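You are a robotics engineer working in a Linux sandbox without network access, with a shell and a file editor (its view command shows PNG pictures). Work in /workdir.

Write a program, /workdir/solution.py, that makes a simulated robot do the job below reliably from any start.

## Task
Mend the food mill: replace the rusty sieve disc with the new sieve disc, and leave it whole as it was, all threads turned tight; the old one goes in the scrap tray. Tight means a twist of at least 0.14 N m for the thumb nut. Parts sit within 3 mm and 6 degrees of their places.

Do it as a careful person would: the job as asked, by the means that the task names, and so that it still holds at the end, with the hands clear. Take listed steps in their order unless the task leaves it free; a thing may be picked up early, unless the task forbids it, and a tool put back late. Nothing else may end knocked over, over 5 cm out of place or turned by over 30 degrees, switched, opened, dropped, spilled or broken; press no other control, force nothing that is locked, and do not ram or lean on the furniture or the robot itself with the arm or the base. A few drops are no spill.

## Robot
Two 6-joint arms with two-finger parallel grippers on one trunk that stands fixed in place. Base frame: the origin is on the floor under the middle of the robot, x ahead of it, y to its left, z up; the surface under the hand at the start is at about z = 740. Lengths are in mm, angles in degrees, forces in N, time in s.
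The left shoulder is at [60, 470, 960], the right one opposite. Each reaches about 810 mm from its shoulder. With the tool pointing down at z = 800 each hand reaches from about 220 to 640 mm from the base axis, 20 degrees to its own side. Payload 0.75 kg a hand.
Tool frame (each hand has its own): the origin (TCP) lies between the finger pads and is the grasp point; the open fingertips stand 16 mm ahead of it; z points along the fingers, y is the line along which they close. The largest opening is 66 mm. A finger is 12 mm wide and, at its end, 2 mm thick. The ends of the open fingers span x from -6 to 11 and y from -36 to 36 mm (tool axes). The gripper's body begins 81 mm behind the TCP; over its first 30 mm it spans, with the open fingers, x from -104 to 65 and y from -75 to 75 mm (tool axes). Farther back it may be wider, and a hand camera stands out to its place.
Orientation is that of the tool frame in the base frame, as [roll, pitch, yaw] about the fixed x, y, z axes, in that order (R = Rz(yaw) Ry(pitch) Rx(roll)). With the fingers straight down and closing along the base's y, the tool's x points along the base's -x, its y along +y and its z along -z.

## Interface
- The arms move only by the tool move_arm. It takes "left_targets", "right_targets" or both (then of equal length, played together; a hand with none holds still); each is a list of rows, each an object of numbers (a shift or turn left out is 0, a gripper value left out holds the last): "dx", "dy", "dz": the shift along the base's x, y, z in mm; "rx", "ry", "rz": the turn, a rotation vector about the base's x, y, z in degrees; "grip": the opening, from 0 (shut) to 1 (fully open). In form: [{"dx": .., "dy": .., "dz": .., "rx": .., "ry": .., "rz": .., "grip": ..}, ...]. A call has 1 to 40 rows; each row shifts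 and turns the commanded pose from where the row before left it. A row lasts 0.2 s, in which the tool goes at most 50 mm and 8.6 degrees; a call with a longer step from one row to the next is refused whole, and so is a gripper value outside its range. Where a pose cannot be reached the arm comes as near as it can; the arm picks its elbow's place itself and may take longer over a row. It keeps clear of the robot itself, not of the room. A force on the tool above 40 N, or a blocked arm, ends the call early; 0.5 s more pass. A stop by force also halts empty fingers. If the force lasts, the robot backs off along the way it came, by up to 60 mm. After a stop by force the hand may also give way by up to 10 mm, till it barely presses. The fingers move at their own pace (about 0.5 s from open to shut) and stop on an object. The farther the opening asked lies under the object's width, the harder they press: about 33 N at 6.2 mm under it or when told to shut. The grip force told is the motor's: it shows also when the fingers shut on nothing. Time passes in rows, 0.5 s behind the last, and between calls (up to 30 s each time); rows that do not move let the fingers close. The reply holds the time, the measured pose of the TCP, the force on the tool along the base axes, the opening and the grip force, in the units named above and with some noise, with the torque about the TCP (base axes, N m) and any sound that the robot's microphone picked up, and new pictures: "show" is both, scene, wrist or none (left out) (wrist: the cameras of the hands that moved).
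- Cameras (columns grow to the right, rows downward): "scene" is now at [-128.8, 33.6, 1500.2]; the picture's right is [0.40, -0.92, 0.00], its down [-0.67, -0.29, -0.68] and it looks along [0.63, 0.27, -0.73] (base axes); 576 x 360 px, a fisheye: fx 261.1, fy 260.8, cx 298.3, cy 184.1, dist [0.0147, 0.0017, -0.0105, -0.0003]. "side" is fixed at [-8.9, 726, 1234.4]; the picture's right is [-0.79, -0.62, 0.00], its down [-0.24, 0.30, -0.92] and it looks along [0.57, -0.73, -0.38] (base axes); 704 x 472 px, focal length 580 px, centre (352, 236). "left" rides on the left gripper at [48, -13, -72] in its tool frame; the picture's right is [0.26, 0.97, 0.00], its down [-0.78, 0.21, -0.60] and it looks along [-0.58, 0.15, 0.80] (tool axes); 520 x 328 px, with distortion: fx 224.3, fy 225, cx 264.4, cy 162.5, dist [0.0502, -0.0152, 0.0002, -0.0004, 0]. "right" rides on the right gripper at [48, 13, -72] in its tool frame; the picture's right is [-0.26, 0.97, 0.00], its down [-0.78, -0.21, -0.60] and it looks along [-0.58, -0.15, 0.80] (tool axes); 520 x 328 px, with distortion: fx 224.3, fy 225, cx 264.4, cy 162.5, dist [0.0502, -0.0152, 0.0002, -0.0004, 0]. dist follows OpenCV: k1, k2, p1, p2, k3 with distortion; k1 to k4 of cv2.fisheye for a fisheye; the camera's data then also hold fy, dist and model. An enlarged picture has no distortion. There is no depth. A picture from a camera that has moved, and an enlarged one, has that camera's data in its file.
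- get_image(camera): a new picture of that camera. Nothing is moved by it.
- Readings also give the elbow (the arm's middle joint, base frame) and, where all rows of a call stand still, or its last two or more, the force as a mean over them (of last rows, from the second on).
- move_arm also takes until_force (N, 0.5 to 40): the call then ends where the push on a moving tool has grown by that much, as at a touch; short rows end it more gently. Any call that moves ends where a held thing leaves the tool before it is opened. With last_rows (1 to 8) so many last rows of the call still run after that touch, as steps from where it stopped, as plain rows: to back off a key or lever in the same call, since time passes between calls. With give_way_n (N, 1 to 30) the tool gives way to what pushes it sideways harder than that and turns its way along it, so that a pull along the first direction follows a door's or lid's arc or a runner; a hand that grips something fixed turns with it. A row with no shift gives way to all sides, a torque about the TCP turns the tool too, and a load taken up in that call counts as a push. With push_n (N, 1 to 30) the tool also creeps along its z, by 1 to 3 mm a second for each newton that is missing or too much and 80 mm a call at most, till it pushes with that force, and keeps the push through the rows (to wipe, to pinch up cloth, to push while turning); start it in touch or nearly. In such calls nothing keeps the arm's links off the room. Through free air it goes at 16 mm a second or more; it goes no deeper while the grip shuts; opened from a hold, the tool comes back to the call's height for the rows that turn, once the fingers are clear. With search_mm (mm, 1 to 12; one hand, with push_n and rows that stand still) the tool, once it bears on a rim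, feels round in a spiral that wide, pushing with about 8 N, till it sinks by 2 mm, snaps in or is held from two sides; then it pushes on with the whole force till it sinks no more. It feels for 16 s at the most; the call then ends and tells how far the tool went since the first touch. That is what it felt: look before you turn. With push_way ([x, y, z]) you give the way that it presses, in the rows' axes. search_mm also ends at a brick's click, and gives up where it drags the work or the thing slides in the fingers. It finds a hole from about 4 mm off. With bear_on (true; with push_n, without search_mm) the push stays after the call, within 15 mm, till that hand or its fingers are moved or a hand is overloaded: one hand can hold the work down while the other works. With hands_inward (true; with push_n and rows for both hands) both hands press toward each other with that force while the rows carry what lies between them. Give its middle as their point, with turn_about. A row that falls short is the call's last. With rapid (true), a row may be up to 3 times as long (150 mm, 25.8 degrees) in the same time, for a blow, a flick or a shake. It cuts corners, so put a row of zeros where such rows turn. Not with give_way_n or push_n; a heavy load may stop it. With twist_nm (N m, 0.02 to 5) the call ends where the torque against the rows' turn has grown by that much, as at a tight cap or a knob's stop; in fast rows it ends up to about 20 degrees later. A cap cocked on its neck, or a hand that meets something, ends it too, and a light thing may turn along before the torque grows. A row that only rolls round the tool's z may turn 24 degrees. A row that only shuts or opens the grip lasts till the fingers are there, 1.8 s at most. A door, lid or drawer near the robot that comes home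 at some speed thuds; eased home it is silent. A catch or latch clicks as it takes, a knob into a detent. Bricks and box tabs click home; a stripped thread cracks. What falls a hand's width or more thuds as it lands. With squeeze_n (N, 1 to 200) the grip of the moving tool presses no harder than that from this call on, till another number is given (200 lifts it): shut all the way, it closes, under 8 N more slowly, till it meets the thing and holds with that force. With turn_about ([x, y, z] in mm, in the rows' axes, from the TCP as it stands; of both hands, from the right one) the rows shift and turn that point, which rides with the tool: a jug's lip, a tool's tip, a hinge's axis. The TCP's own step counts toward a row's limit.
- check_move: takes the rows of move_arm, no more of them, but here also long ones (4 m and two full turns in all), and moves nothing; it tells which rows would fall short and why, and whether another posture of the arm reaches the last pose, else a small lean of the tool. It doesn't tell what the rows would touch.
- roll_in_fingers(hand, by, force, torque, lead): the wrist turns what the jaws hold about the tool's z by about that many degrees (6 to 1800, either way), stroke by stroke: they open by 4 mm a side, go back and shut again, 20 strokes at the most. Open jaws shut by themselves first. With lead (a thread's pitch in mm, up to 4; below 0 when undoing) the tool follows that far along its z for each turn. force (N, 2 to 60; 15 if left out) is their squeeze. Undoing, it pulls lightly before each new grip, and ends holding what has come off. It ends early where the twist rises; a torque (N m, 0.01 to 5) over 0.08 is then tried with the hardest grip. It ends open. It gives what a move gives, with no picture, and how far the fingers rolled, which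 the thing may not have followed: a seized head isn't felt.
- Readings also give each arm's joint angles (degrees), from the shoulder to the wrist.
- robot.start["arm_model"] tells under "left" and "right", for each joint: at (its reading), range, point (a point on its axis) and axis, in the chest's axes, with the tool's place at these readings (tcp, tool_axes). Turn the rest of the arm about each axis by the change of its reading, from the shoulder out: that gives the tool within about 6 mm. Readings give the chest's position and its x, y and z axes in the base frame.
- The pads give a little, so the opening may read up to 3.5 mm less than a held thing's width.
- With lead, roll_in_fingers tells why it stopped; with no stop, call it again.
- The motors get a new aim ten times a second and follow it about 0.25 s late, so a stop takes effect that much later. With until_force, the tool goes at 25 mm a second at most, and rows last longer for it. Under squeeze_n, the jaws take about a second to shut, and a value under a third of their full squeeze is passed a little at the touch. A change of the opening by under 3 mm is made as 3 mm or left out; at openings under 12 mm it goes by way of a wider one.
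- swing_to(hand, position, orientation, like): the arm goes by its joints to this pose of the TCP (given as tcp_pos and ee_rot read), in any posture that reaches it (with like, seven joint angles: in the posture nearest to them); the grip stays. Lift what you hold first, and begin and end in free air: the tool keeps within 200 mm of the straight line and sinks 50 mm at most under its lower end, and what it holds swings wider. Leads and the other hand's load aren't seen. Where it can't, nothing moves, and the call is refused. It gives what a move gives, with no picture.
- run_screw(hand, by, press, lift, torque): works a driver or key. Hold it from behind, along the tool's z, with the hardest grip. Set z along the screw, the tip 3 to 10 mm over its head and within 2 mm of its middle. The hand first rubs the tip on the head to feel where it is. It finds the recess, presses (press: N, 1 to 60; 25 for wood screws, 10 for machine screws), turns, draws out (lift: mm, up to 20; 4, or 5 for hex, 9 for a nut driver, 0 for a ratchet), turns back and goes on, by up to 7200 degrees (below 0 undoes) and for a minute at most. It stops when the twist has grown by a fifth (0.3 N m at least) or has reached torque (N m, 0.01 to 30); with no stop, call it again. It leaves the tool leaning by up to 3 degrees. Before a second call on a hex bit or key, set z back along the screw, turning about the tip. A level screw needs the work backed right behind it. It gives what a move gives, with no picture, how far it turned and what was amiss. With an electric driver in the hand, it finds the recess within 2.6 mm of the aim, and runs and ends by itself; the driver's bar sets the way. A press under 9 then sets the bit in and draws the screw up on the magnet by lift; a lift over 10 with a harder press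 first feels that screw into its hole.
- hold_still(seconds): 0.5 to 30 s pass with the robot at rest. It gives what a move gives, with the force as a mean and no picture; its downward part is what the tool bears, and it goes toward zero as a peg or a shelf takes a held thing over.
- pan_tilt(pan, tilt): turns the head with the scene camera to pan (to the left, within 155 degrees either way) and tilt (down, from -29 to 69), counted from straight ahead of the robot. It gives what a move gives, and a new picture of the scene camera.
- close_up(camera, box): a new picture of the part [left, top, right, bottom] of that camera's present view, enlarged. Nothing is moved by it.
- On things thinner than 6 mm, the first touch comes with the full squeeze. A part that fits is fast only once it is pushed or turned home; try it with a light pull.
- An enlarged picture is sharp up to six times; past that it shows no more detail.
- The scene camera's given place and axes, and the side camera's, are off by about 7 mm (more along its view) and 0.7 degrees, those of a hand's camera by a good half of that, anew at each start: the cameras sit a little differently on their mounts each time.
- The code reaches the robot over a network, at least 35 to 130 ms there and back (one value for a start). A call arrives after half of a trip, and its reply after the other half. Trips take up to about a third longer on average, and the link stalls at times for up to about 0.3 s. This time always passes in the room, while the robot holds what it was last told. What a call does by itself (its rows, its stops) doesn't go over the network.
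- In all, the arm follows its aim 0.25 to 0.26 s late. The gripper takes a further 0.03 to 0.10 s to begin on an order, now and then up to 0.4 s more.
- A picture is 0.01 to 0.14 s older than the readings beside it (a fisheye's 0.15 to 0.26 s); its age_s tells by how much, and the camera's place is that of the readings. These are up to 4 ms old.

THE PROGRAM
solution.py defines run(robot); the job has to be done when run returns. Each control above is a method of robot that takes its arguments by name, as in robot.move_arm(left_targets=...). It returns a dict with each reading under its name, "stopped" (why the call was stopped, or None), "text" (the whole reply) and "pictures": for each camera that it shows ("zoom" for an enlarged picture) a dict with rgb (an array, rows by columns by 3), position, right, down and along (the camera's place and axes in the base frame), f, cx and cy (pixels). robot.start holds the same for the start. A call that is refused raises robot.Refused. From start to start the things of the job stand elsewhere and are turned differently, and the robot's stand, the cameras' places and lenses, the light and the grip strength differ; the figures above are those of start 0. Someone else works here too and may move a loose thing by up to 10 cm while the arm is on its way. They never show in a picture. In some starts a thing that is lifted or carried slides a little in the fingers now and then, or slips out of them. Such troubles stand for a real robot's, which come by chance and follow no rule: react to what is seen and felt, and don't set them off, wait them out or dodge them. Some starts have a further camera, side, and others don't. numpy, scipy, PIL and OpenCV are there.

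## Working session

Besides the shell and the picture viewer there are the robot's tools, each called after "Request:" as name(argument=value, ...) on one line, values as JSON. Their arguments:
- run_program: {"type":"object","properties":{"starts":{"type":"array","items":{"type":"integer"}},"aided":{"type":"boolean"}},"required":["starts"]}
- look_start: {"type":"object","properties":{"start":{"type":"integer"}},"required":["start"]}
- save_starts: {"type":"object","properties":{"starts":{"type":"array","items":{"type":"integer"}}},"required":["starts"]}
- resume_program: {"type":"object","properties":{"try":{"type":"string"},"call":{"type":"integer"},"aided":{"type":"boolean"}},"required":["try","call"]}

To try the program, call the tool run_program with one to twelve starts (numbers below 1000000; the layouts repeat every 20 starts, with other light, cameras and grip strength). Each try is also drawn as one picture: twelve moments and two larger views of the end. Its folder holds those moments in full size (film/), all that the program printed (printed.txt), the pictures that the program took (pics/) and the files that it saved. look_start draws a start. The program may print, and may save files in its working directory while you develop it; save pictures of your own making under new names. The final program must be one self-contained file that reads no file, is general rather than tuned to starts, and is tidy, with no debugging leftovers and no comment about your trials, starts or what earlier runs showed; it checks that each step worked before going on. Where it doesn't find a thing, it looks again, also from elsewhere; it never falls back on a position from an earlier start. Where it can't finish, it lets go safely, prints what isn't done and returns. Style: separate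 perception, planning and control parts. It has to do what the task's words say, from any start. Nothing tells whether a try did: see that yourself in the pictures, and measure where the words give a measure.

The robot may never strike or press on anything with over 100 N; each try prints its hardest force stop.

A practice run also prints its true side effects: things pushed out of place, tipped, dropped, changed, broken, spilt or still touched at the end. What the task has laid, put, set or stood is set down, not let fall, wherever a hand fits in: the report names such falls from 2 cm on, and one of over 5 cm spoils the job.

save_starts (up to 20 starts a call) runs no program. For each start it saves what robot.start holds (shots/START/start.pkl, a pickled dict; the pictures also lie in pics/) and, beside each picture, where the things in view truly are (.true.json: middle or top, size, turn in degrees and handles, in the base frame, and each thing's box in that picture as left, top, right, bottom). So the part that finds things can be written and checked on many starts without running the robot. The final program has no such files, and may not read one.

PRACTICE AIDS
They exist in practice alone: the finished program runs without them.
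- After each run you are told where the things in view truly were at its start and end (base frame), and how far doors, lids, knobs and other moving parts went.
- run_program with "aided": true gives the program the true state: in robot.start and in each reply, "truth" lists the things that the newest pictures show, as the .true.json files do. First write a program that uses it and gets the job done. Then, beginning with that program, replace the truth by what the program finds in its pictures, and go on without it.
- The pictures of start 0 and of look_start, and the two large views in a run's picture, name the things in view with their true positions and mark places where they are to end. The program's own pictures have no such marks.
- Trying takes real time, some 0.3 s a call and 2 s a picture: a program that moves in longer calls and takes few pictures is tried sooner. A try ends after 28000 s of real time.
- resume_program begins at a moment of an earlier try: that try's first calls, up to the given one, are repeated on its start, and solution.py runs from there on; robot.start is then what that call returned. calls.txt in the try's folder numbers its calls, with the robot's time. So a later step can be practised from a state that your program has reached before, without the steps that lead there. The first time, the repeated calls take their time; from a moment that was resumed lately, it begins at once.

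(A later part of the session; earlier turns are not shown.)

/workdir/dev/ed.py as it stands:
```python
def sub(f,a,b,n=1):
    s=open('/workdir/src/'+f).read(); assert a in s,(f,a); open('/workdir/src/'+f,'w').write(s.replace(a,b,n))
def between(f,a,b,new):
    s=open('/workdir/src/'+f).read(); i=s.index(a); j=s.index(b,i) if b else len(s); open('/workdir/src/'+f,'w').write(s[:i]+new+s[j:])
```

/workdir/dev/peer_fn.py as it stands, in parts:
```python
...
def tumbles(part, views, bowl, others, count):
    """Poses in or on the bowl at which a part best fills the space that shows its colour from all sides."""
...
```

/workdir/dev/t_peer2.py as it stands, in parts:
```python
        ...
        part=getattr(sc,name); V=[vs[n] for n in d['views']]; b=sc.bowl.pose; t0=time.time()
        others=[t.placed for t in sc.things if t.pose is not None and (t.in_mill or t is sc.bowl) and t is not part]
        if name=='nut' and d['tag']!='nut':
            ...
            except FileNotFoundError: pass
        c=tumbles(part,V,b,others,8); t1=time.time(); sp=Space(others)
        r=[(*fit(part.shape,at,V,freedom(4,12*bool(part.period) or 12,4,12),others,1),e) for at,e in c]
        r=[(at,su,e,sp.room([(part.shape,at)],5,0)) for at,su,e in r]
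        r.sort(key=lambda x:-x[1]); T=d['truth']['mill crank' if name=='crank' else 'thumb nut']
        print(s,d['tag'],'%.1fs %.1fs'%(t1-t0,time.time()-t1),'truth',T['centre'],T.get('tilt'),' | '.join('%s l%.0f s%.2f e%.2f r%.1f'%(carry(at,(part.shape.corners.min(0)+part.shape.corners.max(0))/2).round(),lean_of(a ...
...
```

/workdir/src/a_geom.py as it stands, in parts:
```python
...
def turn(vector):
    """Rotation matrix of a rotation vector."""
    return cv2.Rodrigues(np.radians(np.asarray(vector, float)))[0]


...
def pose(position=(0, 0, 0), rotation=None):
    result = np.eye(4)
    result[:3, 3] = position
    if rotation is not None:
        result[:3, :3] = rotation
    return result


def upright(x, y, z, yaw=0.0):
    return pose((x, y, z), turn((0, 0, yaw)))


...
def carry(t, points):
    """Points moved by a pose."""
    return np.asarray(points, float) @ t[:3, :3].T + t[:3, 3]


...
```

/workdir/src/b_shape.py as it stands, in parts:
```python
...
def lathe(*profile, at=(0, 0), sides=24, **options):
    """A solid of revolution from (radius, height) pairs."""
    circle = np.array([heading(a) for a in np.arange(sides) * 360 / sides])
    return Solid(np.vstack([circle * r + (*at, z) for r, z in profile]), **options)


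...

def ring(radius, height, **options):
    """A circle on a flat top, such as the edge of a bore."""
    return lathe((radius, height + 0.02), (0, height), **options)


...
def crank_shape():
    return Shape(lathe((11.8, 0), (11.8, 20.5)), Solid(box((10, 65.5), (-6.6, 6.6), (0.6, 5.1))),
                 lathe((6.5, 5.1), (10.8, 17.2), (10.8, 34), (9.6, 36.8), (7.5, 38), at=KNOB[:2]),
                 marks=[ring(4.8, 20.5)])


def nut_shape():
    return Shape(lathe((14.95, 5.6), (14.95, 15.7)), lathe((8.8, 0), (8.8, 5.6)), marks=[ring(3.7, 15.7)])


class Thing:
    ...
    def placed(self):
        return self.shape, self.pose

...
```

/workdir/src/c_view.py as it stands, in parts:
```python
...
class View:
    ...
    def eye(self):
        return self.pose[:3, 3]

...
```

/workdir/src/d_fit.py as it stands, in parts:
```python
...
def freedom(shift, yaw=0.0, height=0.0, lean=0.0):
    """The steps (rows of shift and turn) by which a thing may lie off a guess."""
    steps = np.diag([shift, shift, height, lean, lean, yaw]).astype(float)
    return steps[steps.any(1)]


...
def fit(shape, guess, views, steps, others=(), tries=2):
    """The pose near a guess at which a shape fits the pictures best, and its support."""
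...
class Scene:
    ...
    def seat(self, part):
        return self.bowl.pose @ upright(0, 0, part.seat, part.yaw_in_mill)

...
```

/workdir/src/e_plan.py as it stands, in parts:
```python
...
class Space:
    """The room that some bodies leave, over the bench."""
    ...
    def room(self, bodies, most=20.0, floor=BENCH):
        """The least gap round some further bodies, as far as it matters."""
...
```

View /tmp/m.png

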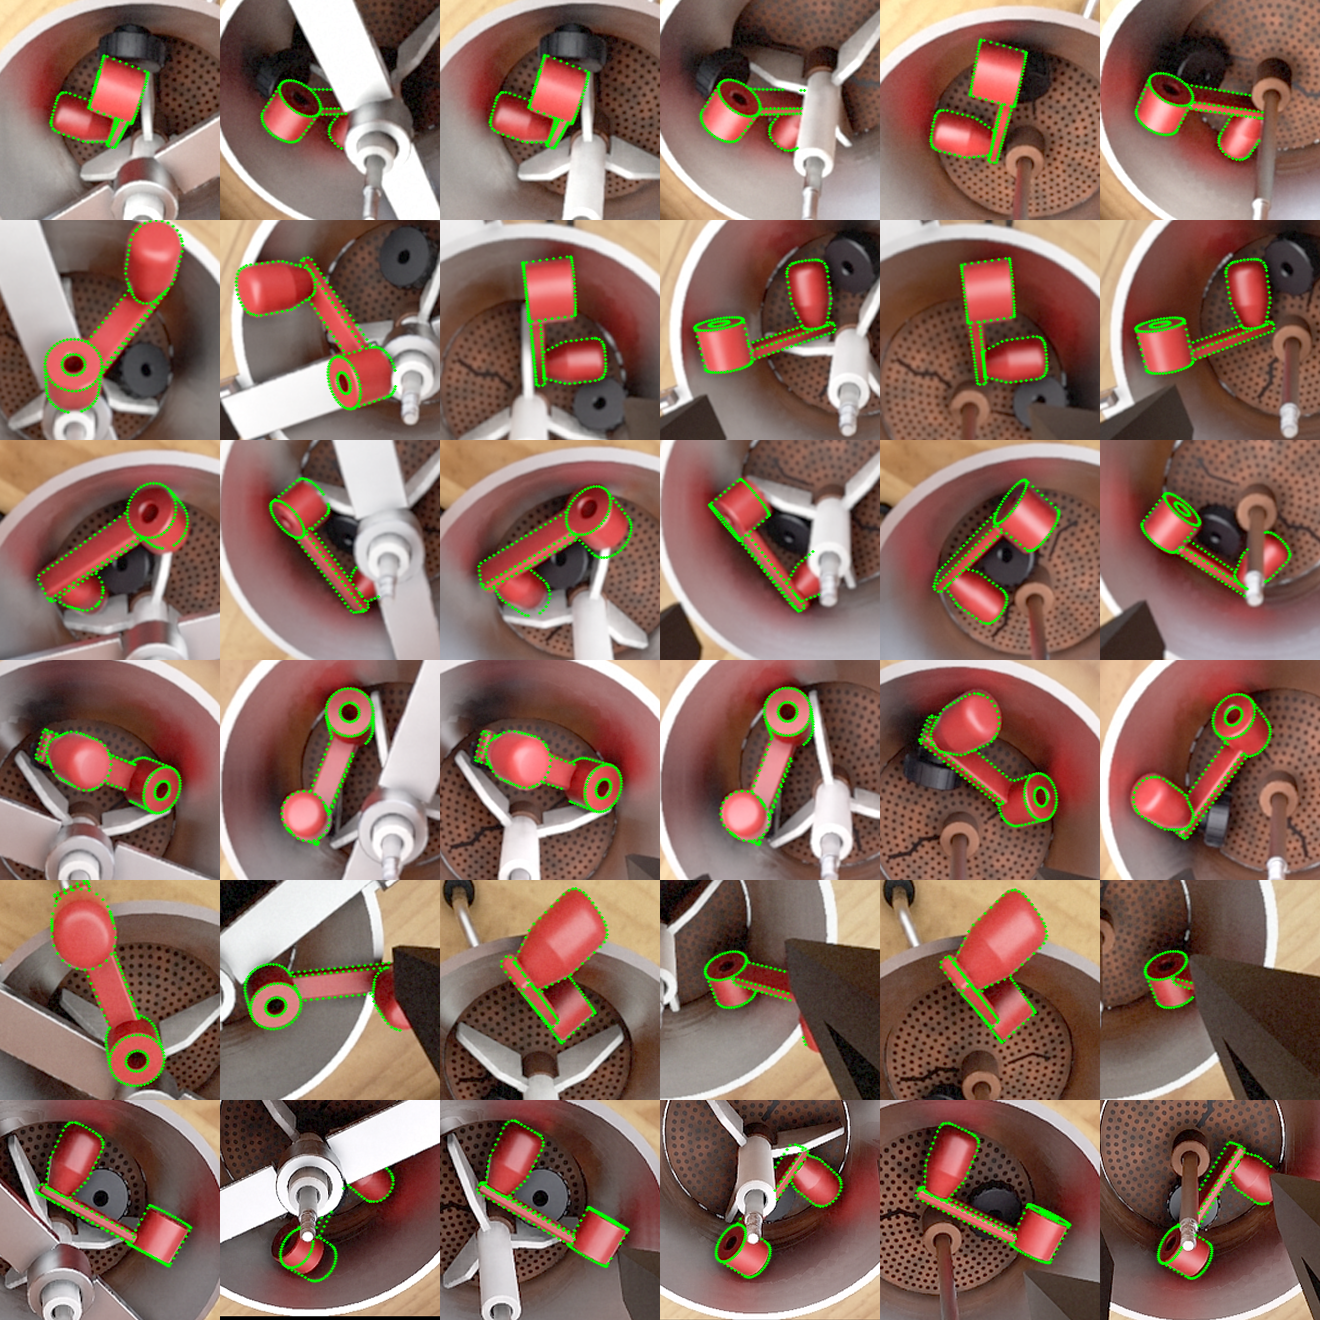

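```bash
cd /workdir/dev; cat > e1.py <<'EOF'
from ed import *
sub('b_shape.py','''def ring(radius, height, **options):
    """A circle on a flat top, such as the edge of a bore."""
    return lathe((radius, height + 0.02), (0, height), **options)''','''def ring(radius, height, **options):
    """A circle on a flat top, or on the foot, such as the edge of a bore."""
    return lathe((radius, height + (0.02 if height else -0.02)), (0, height), **options)''')
sub('b_shape.py','marks=[ring(4.8, 20.5)]','marks=[ring(4.8, 20.5), ring(4.8, 0)]')
sub('b_shape.py','marks=[ring(3.7, 15.7)]','marks=[ring(3.7, 15.7), ring(3.7, 0)]')
EOF
python e1.py; rm e1.py
sed -i 's/^        r.sort(key=lambda x:-x\[1\]); T=/        r.sort(key=lambda x:-x[1]); r=[(*fit(part.shape,at,V,freedom(2,6,2,6),others,2),e,ro) for at,su,e,ro in r[:4]]; r.sort(key=lambda x:-x[1]); T=/' t_peer2.py
timeout 550 python t_peer2.py "[11,14]" crank,nobridge,nopaddle crank | cut -c1-110;  timeout 550 python t_peer2.py "[9,10,11,12,13,14]" nut,nobridge,nopaddle nut
```

```text
11 crank 1.2s 1.9s truth [370.0, -141.0, 794.0] 125 [ 360. -143.  792.] l136 s0.32 e0.72 r-2.9 | [ 366. -155. 
11 nobridge 1.3s 2.3s truth [370.0, -141.0, 794.0] 125 [ 368. -143.  800.] l114 s0.38 e0.72 r1.9 | [ 367. -145
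11 nopaddle 1.0s 1.9s truth [376.0, -138.0, 794.0] 87 [ 374. -141.  794.] l89 s0.44 e0.73 r0.0 | [ 374. -141. 
14 crank 0.9s 1.9s truth [377.0, -73.0, 800.0] 108 [378. -81. 806.] l114 s0.48 e0.74 r-0.8 | [378. -80. 803.] 
14 nobridge 1.0s 2.0s truth [377.0, -73.0, 800.0] 107 [380. -78. 801.] l109 s0.61 e0.75 r-1.8 | [380. -78. 801
14 nopaddle 0.8s 2.1s truth [377.0, -78.0, 798.0] 103 [380. -83. 798.] l105 s0.59 e0.77 r-1.4 | [380. -84. 801
9 nut 0.9s 1.3s truth [342.0, 41.0, 804.0] 54 [344.  36. 805.] l53 s0.46 e0.59 r0.5 | [348.  36. 808.] l127 s0.30 e0.57 r0.2 | [342.  34. 799.] l31 s0.25 e0.56 r-1.7
9 nobridge 1.0s 1.3s truth [339.0, 39.0, 802.0] 53 [341.  32. 802.] l53 s0.44 e0.66 r-0.3 | [341.  32. 802.] l52 s0.43 e0.68 r-1.2 | [344.  30. 803.] l118 s0.30 e0.66 r-1.3
9 nopaddle 1.0s 1.0s truth [350.0, 36.0, 787.0] 37 [353.  36. 788.] l73 s0.22 e0.76 r-2.1 | [353.  35. 789.] l86 s0.22 e0.75 r-1.4 | [352.  35. 792.] l55 s0.20 e0.75 r-0.3
10 nut 0.9s 1.1s truth [362.0, -103.0, 786.0] 35 [354. -97. 793.] l65 s0.28 e0.67 r-1.2 | [351. -93. 793.] l109 s0.20 e0.68 r-4.7 | [349. -93. 790.] l80 s0.19 e0.65 r-3.0
10 nobridge 1.1s 1.1s truth [362.0, -96.0, 786.0] 37 [353. -96. 807.] l131 s0.20 e0.65 r-2.6 | [339. -79. 793.] l83 s0.16 e0.64 r-2.7 | [344. -85. 798.] l87 s0.15 e0.67 r0.0
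10 nopaddle 1.2s 1.0s truth [362.0, -97.0, 786.0] 37 [355. -95. 785.] l52 s0.23 e0.69 r-2.5 | [358. -94. 788.] l56 s0.22 e0.68 r-0.4 | [360. -95. 791.] l99 s0.18 e0.68 r-0.8
11 nut 0.9s 1.2s truth [375.0, -135.0, 786.0] 35 [ 371. -138.  795.] l146 s0.24 e0.66 r-0.7 | [ 370. -140.  797.] l116 s0.20 e0.68 r1.9 | [ 369. -140.  795.] l118 s0.19 e0.70 r1.2
11 nobridge 1.0s 1.2s truth [373.0, -135.0, 786.0] 33 [ 368. -136.  801.] l61 s0.28 e0.78 r-0.7 | [ 368. -138.  802.] l56 s0.24 e0.77 r-1.3 | [ 366. -144.  800.] l107 s0.24 e0.77 r0.3
11 nopaddle 1.1s 1.2s truth [373.0, -135.0, 786.0] 34 [ 371. -140.  787.] l52 s0.22 e0.77 r0.1 | [ 376. -139.  793.] l108 s0.19 e0.80 r0.2 | [ 368. -140.  794.] l62 s0.18 e0.77 r-2.1
12 nut 0.9s 1.1s truth [325.0, -172.0, 790.0] 90 [ 320. -179.  799.] l80 s0.15 e0.70 r-2.2 | [ 321. -176.  799.] l111 s0.15 e0.72 r-2.9 | [ 321. -168.  795.] l79 s0.14 e0.70 r-1.0
12 nobridge 0.8s 0.5s truth [323.0, -166.0, 789.0] 90 [ 198. -106.  869.] l80 s0.19 e0.38 r5.0 | [ 202. -104.  869.] l79 s0.14 e0.40 r5.0 | [ 202. -101.  872.] l116 s0.13 e0.40 r5.0
12 nopaddle 0.8s 1.1s truth [326.0, -166.0, 789.0] 90 [ 323. -164.  795.] l125 s0.16 e0.60 r-2.6 | [ 325. -169.  798.] l110 s0.15 e0.67 r-2.1 | [ 316. -169.  800.] l67 s0.15 e0.64 r-4.3
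13 nut 1.1s 0.9s truth [438.0, -111.0, 786.0] 35 [ 451. -102.  792.] l55 s0.24 e0.68 r-4.3 | [ 446. -107.  789.] l34 s0.21 e0.63 r-0.8 | [ 448. -114.  784.] l66 s0.17 e0.61 r-4.4
13 nobridge 1.5s 1.0s truth [438.0, -111.0, 786.0] 35 [ 438. -113.  786.] l34 s0.44 e0.72 r-0.4 | [ 438. -114.  788.] l39 s0.36 e0.73 r0.5 | [ 442. -117.  790.] l113 s0.28 e0.73 r-1.4
13 nopaddle 1.1s 1.1s truth [438.0, -111.0, 786.0] 31 [ 438. -113.  786.] l31 s0.48 e0.78 r-0.9 | [ 440. -113.  788.] l171 s0.27 e0.81 r0.5 | [ 440. -114.  791.] l163 s0.27 e0.77 r1.6
14 nut 1.1s 0.9s truth [390.0, -80.0, 789.0] 59 [387. -78. 792.] l66 s0.22 e0.67 r-1.9 | [390. -80. 791.] l93 s0.21 e0.69 r-0.8 | [390. -86. 793.] l76 s0.20 e0.68 r2.0
14 nobridge 1.3s 1.2s truth [389.0, -73.0, 786.0] 29 [381. -85. 790.] l107 s0.26 e0.42 r-1.0 | [383. -81. 797.] l44 s0.22 e0.41 r-0.7 | [382. -77. 802.] l80 s0.20 e0.43 r-0.3
14 nopaddle 1.2s 1.0s truth [391.0, -69.0, 783.0] 0 [390. -83. 791.] l88 s0.24 e0.41 r-2.0 | [386. -80. 799.] l118 s0.23 e0.41 r-1.7 | [385. -81. 800.] l96 s0.21 e0.43 r-1.1
```

View /tmp/m.png

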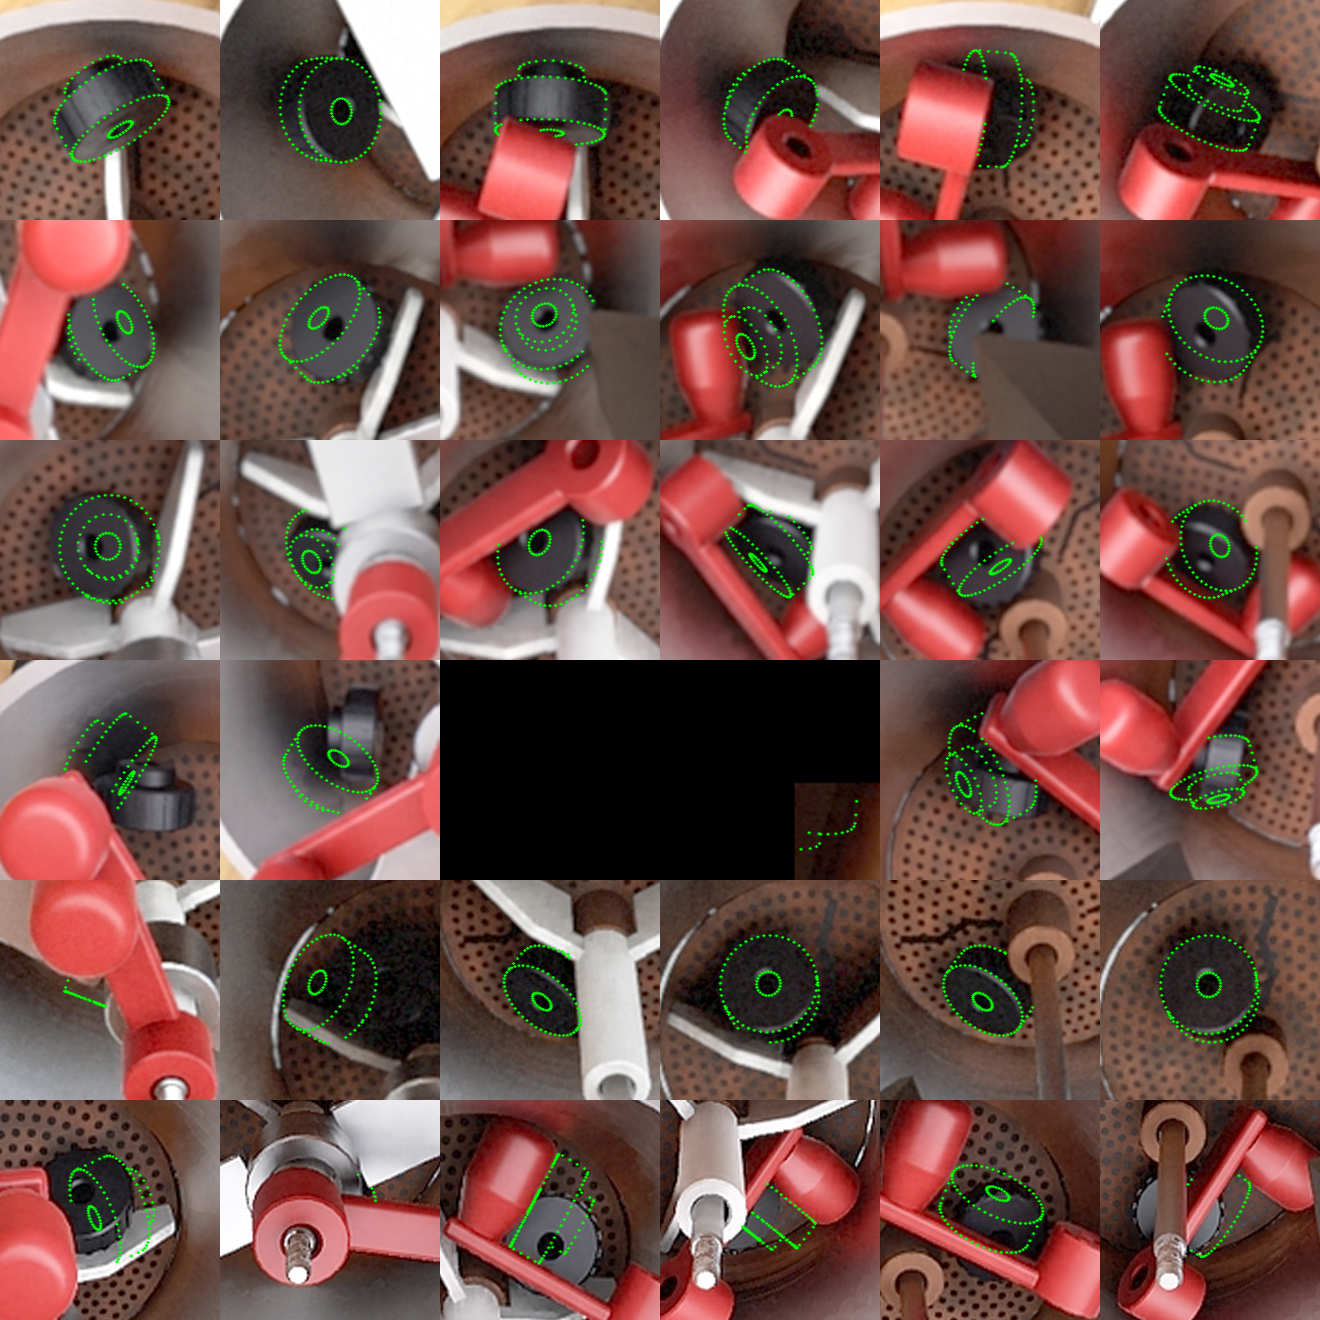

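```bash
cd /workdir/dev; cat >> peer_fn.py <<'EOF'
def wobble(part, at, shift, angle):
    turns = angle * at[:3, :3].T[:3 if part.period else 2]
    swings = np.radians(np.cross(turns, at[:3, :3] @ -part.shape.corners.mean(0)))
    return np.vstack([np.c_[shift * np.eye(3), np.zeros((3, 3))], np.c_[swings, turns]])

def tumbled(part, views, bowl, others):
    guesses = [at for at, _ in tumbles(part, views, bowl, others, 30)]
    if part.radius < 20:
        middle = part.shape.corners.mean(0); spots = []
        for at in guesses:
            if all(np.linalg.norm(carry(at, middle) - spot) > 12 for spot in spots): spots.append(carry(at, middle))
        print('spots',len(spots),np.array(spots[:4]).round().tolist())
        guesses = [pose(spot, turn((0, 0, azimuth)) @ turn((0, lean, 0))) @ pose(-middle) for spot in spots[:3] for lean in range(0, 181, 30)
                   for azimuth in np.linspace(0, 360, int(1 + 11 * np.sin(np.radians(lean))), endpoint=False)]
    else: guesses = guesses[:10]
    found = [fit(part.shape, at, views, wobble(part, at, SHIFT, 16), others, 1) for at in guesses]
    for _ in range(2):
        found = sorted(found, key=lambda e: -e[1])[:4]
        found = [max(fit(part.shape, at, views, wobble(part, at, 3, 8), others), (at, s), key=lambda e: e[1]) for at, s in found]
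    return sorted(found, key=lambda e: -e[1])
SHIFT=8
EOF
python - <<'EOF'
s=open('t_peer2.py').read()
a=s.index("        c=tumbles("); b=s.index("T=d['truth']")
s=s[:a]+"""        t1=time.time(); sp=Space(others); r=[(at,su,0,sp.room([(part.shape,at)],5,0)) for at,su in tumbled(part,V,b,others)]
        """+s[b:]
s=s.replace("        others=[t.placed","""        if sc.paddle.in_mill: sc.paddle.pose=max((fit(sc.paddle.shape,sc.seat(sc.paddle)@upright(0,0,0,y),V,freedom(1,9,2,3),sc.placed(sc.paddle),1) for y in range(0,120,15)),key=lambda e:e[1])[0]
        others=[t.placed""")
open('t_peer2.py','w').write(s)
EOF
timeout 570 python t_peer2.py "[9,10,11,12,13,14]" nut,nobridge,nopaddle nut
```

```text
spots 2 [[344.0, 38.0, 798.0], [343.0, 47.0, 806.0]]
9 nut 1.0s 11.6s truth [342.0, 41.0, 804.0] 54 [344.  36. 805.] l54 s0.46 e0.00 r0.8 | [344.  36. 805.] l54 s0.46 e0.00 r0.8 | [344.  36. 805.] l54 s0.46 e0.00 r0.8
spots 3 [[338.0, 34.0, 799.0], [349.0, 32.0, 795.0], [357.0, 37.0, 787.0]]
9 nobridge 2.6s 14.5s truth [339.0, 39.0, 802.0] 53 [341.  32. 802.] l52 s0.44 e0.00 r-0.1 | [341.  32. 802.] l52 s0.44 e0.00 r-0.1 | [341.  32. 802.] l52 s0.44 e0.00 r-0.1
spots 1 [[353.0, 38.0, 792.0]]
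9 nopaddle 0.0s 5.7s truth [350.0, 36.0, 787.0] 37 [352.  30. 786.] l34 s0.34 e0.00 r-0.9 | [354.  32. 785.] l45 s0.24 e0.00 r-2.2 | [350.  33. 790.] l121 s0.24 e0.00 r-2.6
spots 2 [[349.0, -86.0, 791.0], [355.0, -99.0, 788.0]]
10 nut 1.5s 10.1s truth [362.0, -103.0, 786.0] 35 [357. -97. 785.] l39 s0.53 e0.00 r-1.1 | [357. -97. 785.] l39 s0.52 e0.00 r-1.3 | [357. -97. 786.] l39 s0.52 e0.00 r-0.8
spots 4 [[354.0, -98.0, 790.0], [343.0, -80.0, 800.0], [355.0, -86.0, 784.0], [349.0, -95.0, 810.0]]
10 nobridge 2.2s 16.8s truth [362.0, -96.0, 786.0] 37 [357. -90. 787.] l35 s0.41 e0.00 r-0.5 | [357. -89. 787.] l36 s0.41 e0.00 r-0.1 | [357. -91. 788.] l30 s0.40 e0.00 r-1.3
spots 4 [[341.0, -83.0, 799.0], [356.0, -98.0, 786.0], [345.0, -88.0, 788.0], [350.0, -98.0, 800.0]]
10 nopaddle 0.0s 13.9s truth [362.0, -97.0, 786.0] 37 [356. -90. 786.] l35 s0.45 e0.00 r-1.1 | [356. -90. 785.] l33 s0.43 e0.00 r-1.6 | [354. -93. 790.] l145 s0.28 e0.00 r-0.4
spots 1 [[366.0, -141.0, 793.0]]
11 nut 1.0s 5.9s truth [375.0, -135.0, 786.0] 35 [ 374. -138.  786.] l33 s0.47 e0.00 r-0.7 | [ 373. -146.  794.] l13 s0.30 e0.00 r5.0 | [ 373. -140.  790.] l54 s0.27 e0.00 r1.0
spots 2 [[370.0, -135.0, 804.0], [373.0, -142.0, 794.0]]
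11 nobridge 2.0s 10.2s truth [373.0, -135.0, 786.0] 33 [ 372. -137.  786.] l32 s0.41 e0.00 r-1.1 | [ 366. -148.  794.] l92 s0.36 e0.00 r2.3 | [ 372. -150.  791.] l72 s0.34 e0.00 r-2.8
spots 1 [[378.0, -141.0, 793.0]]
11 nopaddle 0.0s 5.6s truth [373.0, -135.0, 786.0] 34 [ 370. -144.  794.] l21 s0.30 e0.00 r-1.8 | [ 375. -139.  799.] l69 s0.28 e0.00 r1.7 | [ 373. -140.  796.] l28 s0.28 e0.00 r-0.4
spots 3 [[321.0, -176.0, 800.0], [200.0, -107.0, 877.0], [309.0, -174.0, 808.0]]
12 nut 1.0s 12.0s truth [325.0, -172.0, 790.0] 90 [ 198. -107.  876.] l130 s0.45 e0.00 r5.0 | [ 198. -108.  876.] l130 s0.45 e0.00 r5.0 | [ 203. -107.  874.] l50 s0.39 e0.00 r5.0
spots 4 [[202.0, -107.0, 872.0], [191.0, -110.0, 875.0], [206.0, -131.0, 883.0], [304.0, -175.0, 800.0]]
12 nobridge 1.9s 4.6s truth [323.0, -166.0, 789.0] 90 [ 206. -135.  884.] l126 s0.47 e0.00 r5.0 | [ 204. -132.  885.] l64 s0.44 e0.00 r5.0 | [ 205. -131.  883.] l147 s0.43 e0.00 r5.0
spots 3 [[323.0, -167.0, 791.0], [321.0, -173.0, 804.0], [204.0, -101.0, 888.0]]
12 nopaddle 0.0s 11.6s truth [326.0, -166.0, 789.0] 90 [ 320. -158.  789.] l90 s0.48 e0.00 r-1.8 | [ 319. -159.  790.] l97 s0.47 e0.00 r-1.9 | [ 210. -101.  886.] l110 s0.46 e0.00 r5.0
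spots 2 [[446.0, -110.0, 788.0], [438.0, -148.0, 830.0]]
13 nut 0.9s 8.8s truth [438.0, -111.0, 786.0] 35 [ 427. -149.  824.] l113 s0.26 e0.00 r-2.1 | [ 439. -112.  796.] l74 s0.26 e0.00 r0.9 | [ 451. -102.  791.] l55 s0.25 e0.00 r-4.0
spots 2 [[442.0, -113.0, 788.0], [432.0, -114.0, 799.0]]
13 nobridge 1.7s 8.4s truth [438.0, -111.0, 786.0] 35 [ 438. -113.  786.] l34 s0.44 e0.00 r-0.4 | [ 438. -113.  786.] l34 s0.43 e0.00 r-0.5 | [ 438. -113.  786.] l34 s0.43 e0.00 r-0.5
spots 1 [[441.0, -113.0, 789.0]]
13 nopaddle 0.0s 5.5s truth [438.0, -111.0, 786.0] 31 [ 438. -113.  786.] l30 s0.50 e0.00 r-0.5 | [ 438. -113.  786.] l30 s0.50 e0.00 r-0.5 | [ 438. -113.  786.] l30 s0.49 e0.00 r-0.5
spots 3 [[386.0, -80.0, 790.0], [432.0, -103.0, 792.0], [427.0, -111.0, 803.0]]
14 nut 0.9s 10.3s truth [390.0, -80.0, 789.0] 59 [389. -74. 790.] l76 s0.34 e0.00 r-1.7 | [392. -88. 789.] l31 s0.30 e0.00 r1.4 | [386. -74. 790.] l83 s0.28 e0.00 r-0.5
spots 2 [[380.0, -74.0, 808.0], [383.0, -85.0, 793.0]]
14 nobridge 1.7s 9.6s truth [389.0, -73.0, 786.0] 29 [392. -79. 785.] l19 s0.47 e0.00 r-0.9 | [392. -80. 785.] l17 s0.47 e0.00 r-1.1 | [387. -85. 795.] l68 s0.37 e0.00 r-3.5
spots 2 [[381.0, -75.0, 803.0], [387.0, -80.0, 791.0]]
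14 nopaddle 0.0s 8.8s truth [391.0, -69.0, 783.0] 0 [392. -80. 799.] l111 s0.42 e0.00 r-1.9 | [395. -75. 782.] l10 s0.39 e0.00 r-2.7 | [394. -75. 784.] l1 s0.38 e0.00 r-0.5
```

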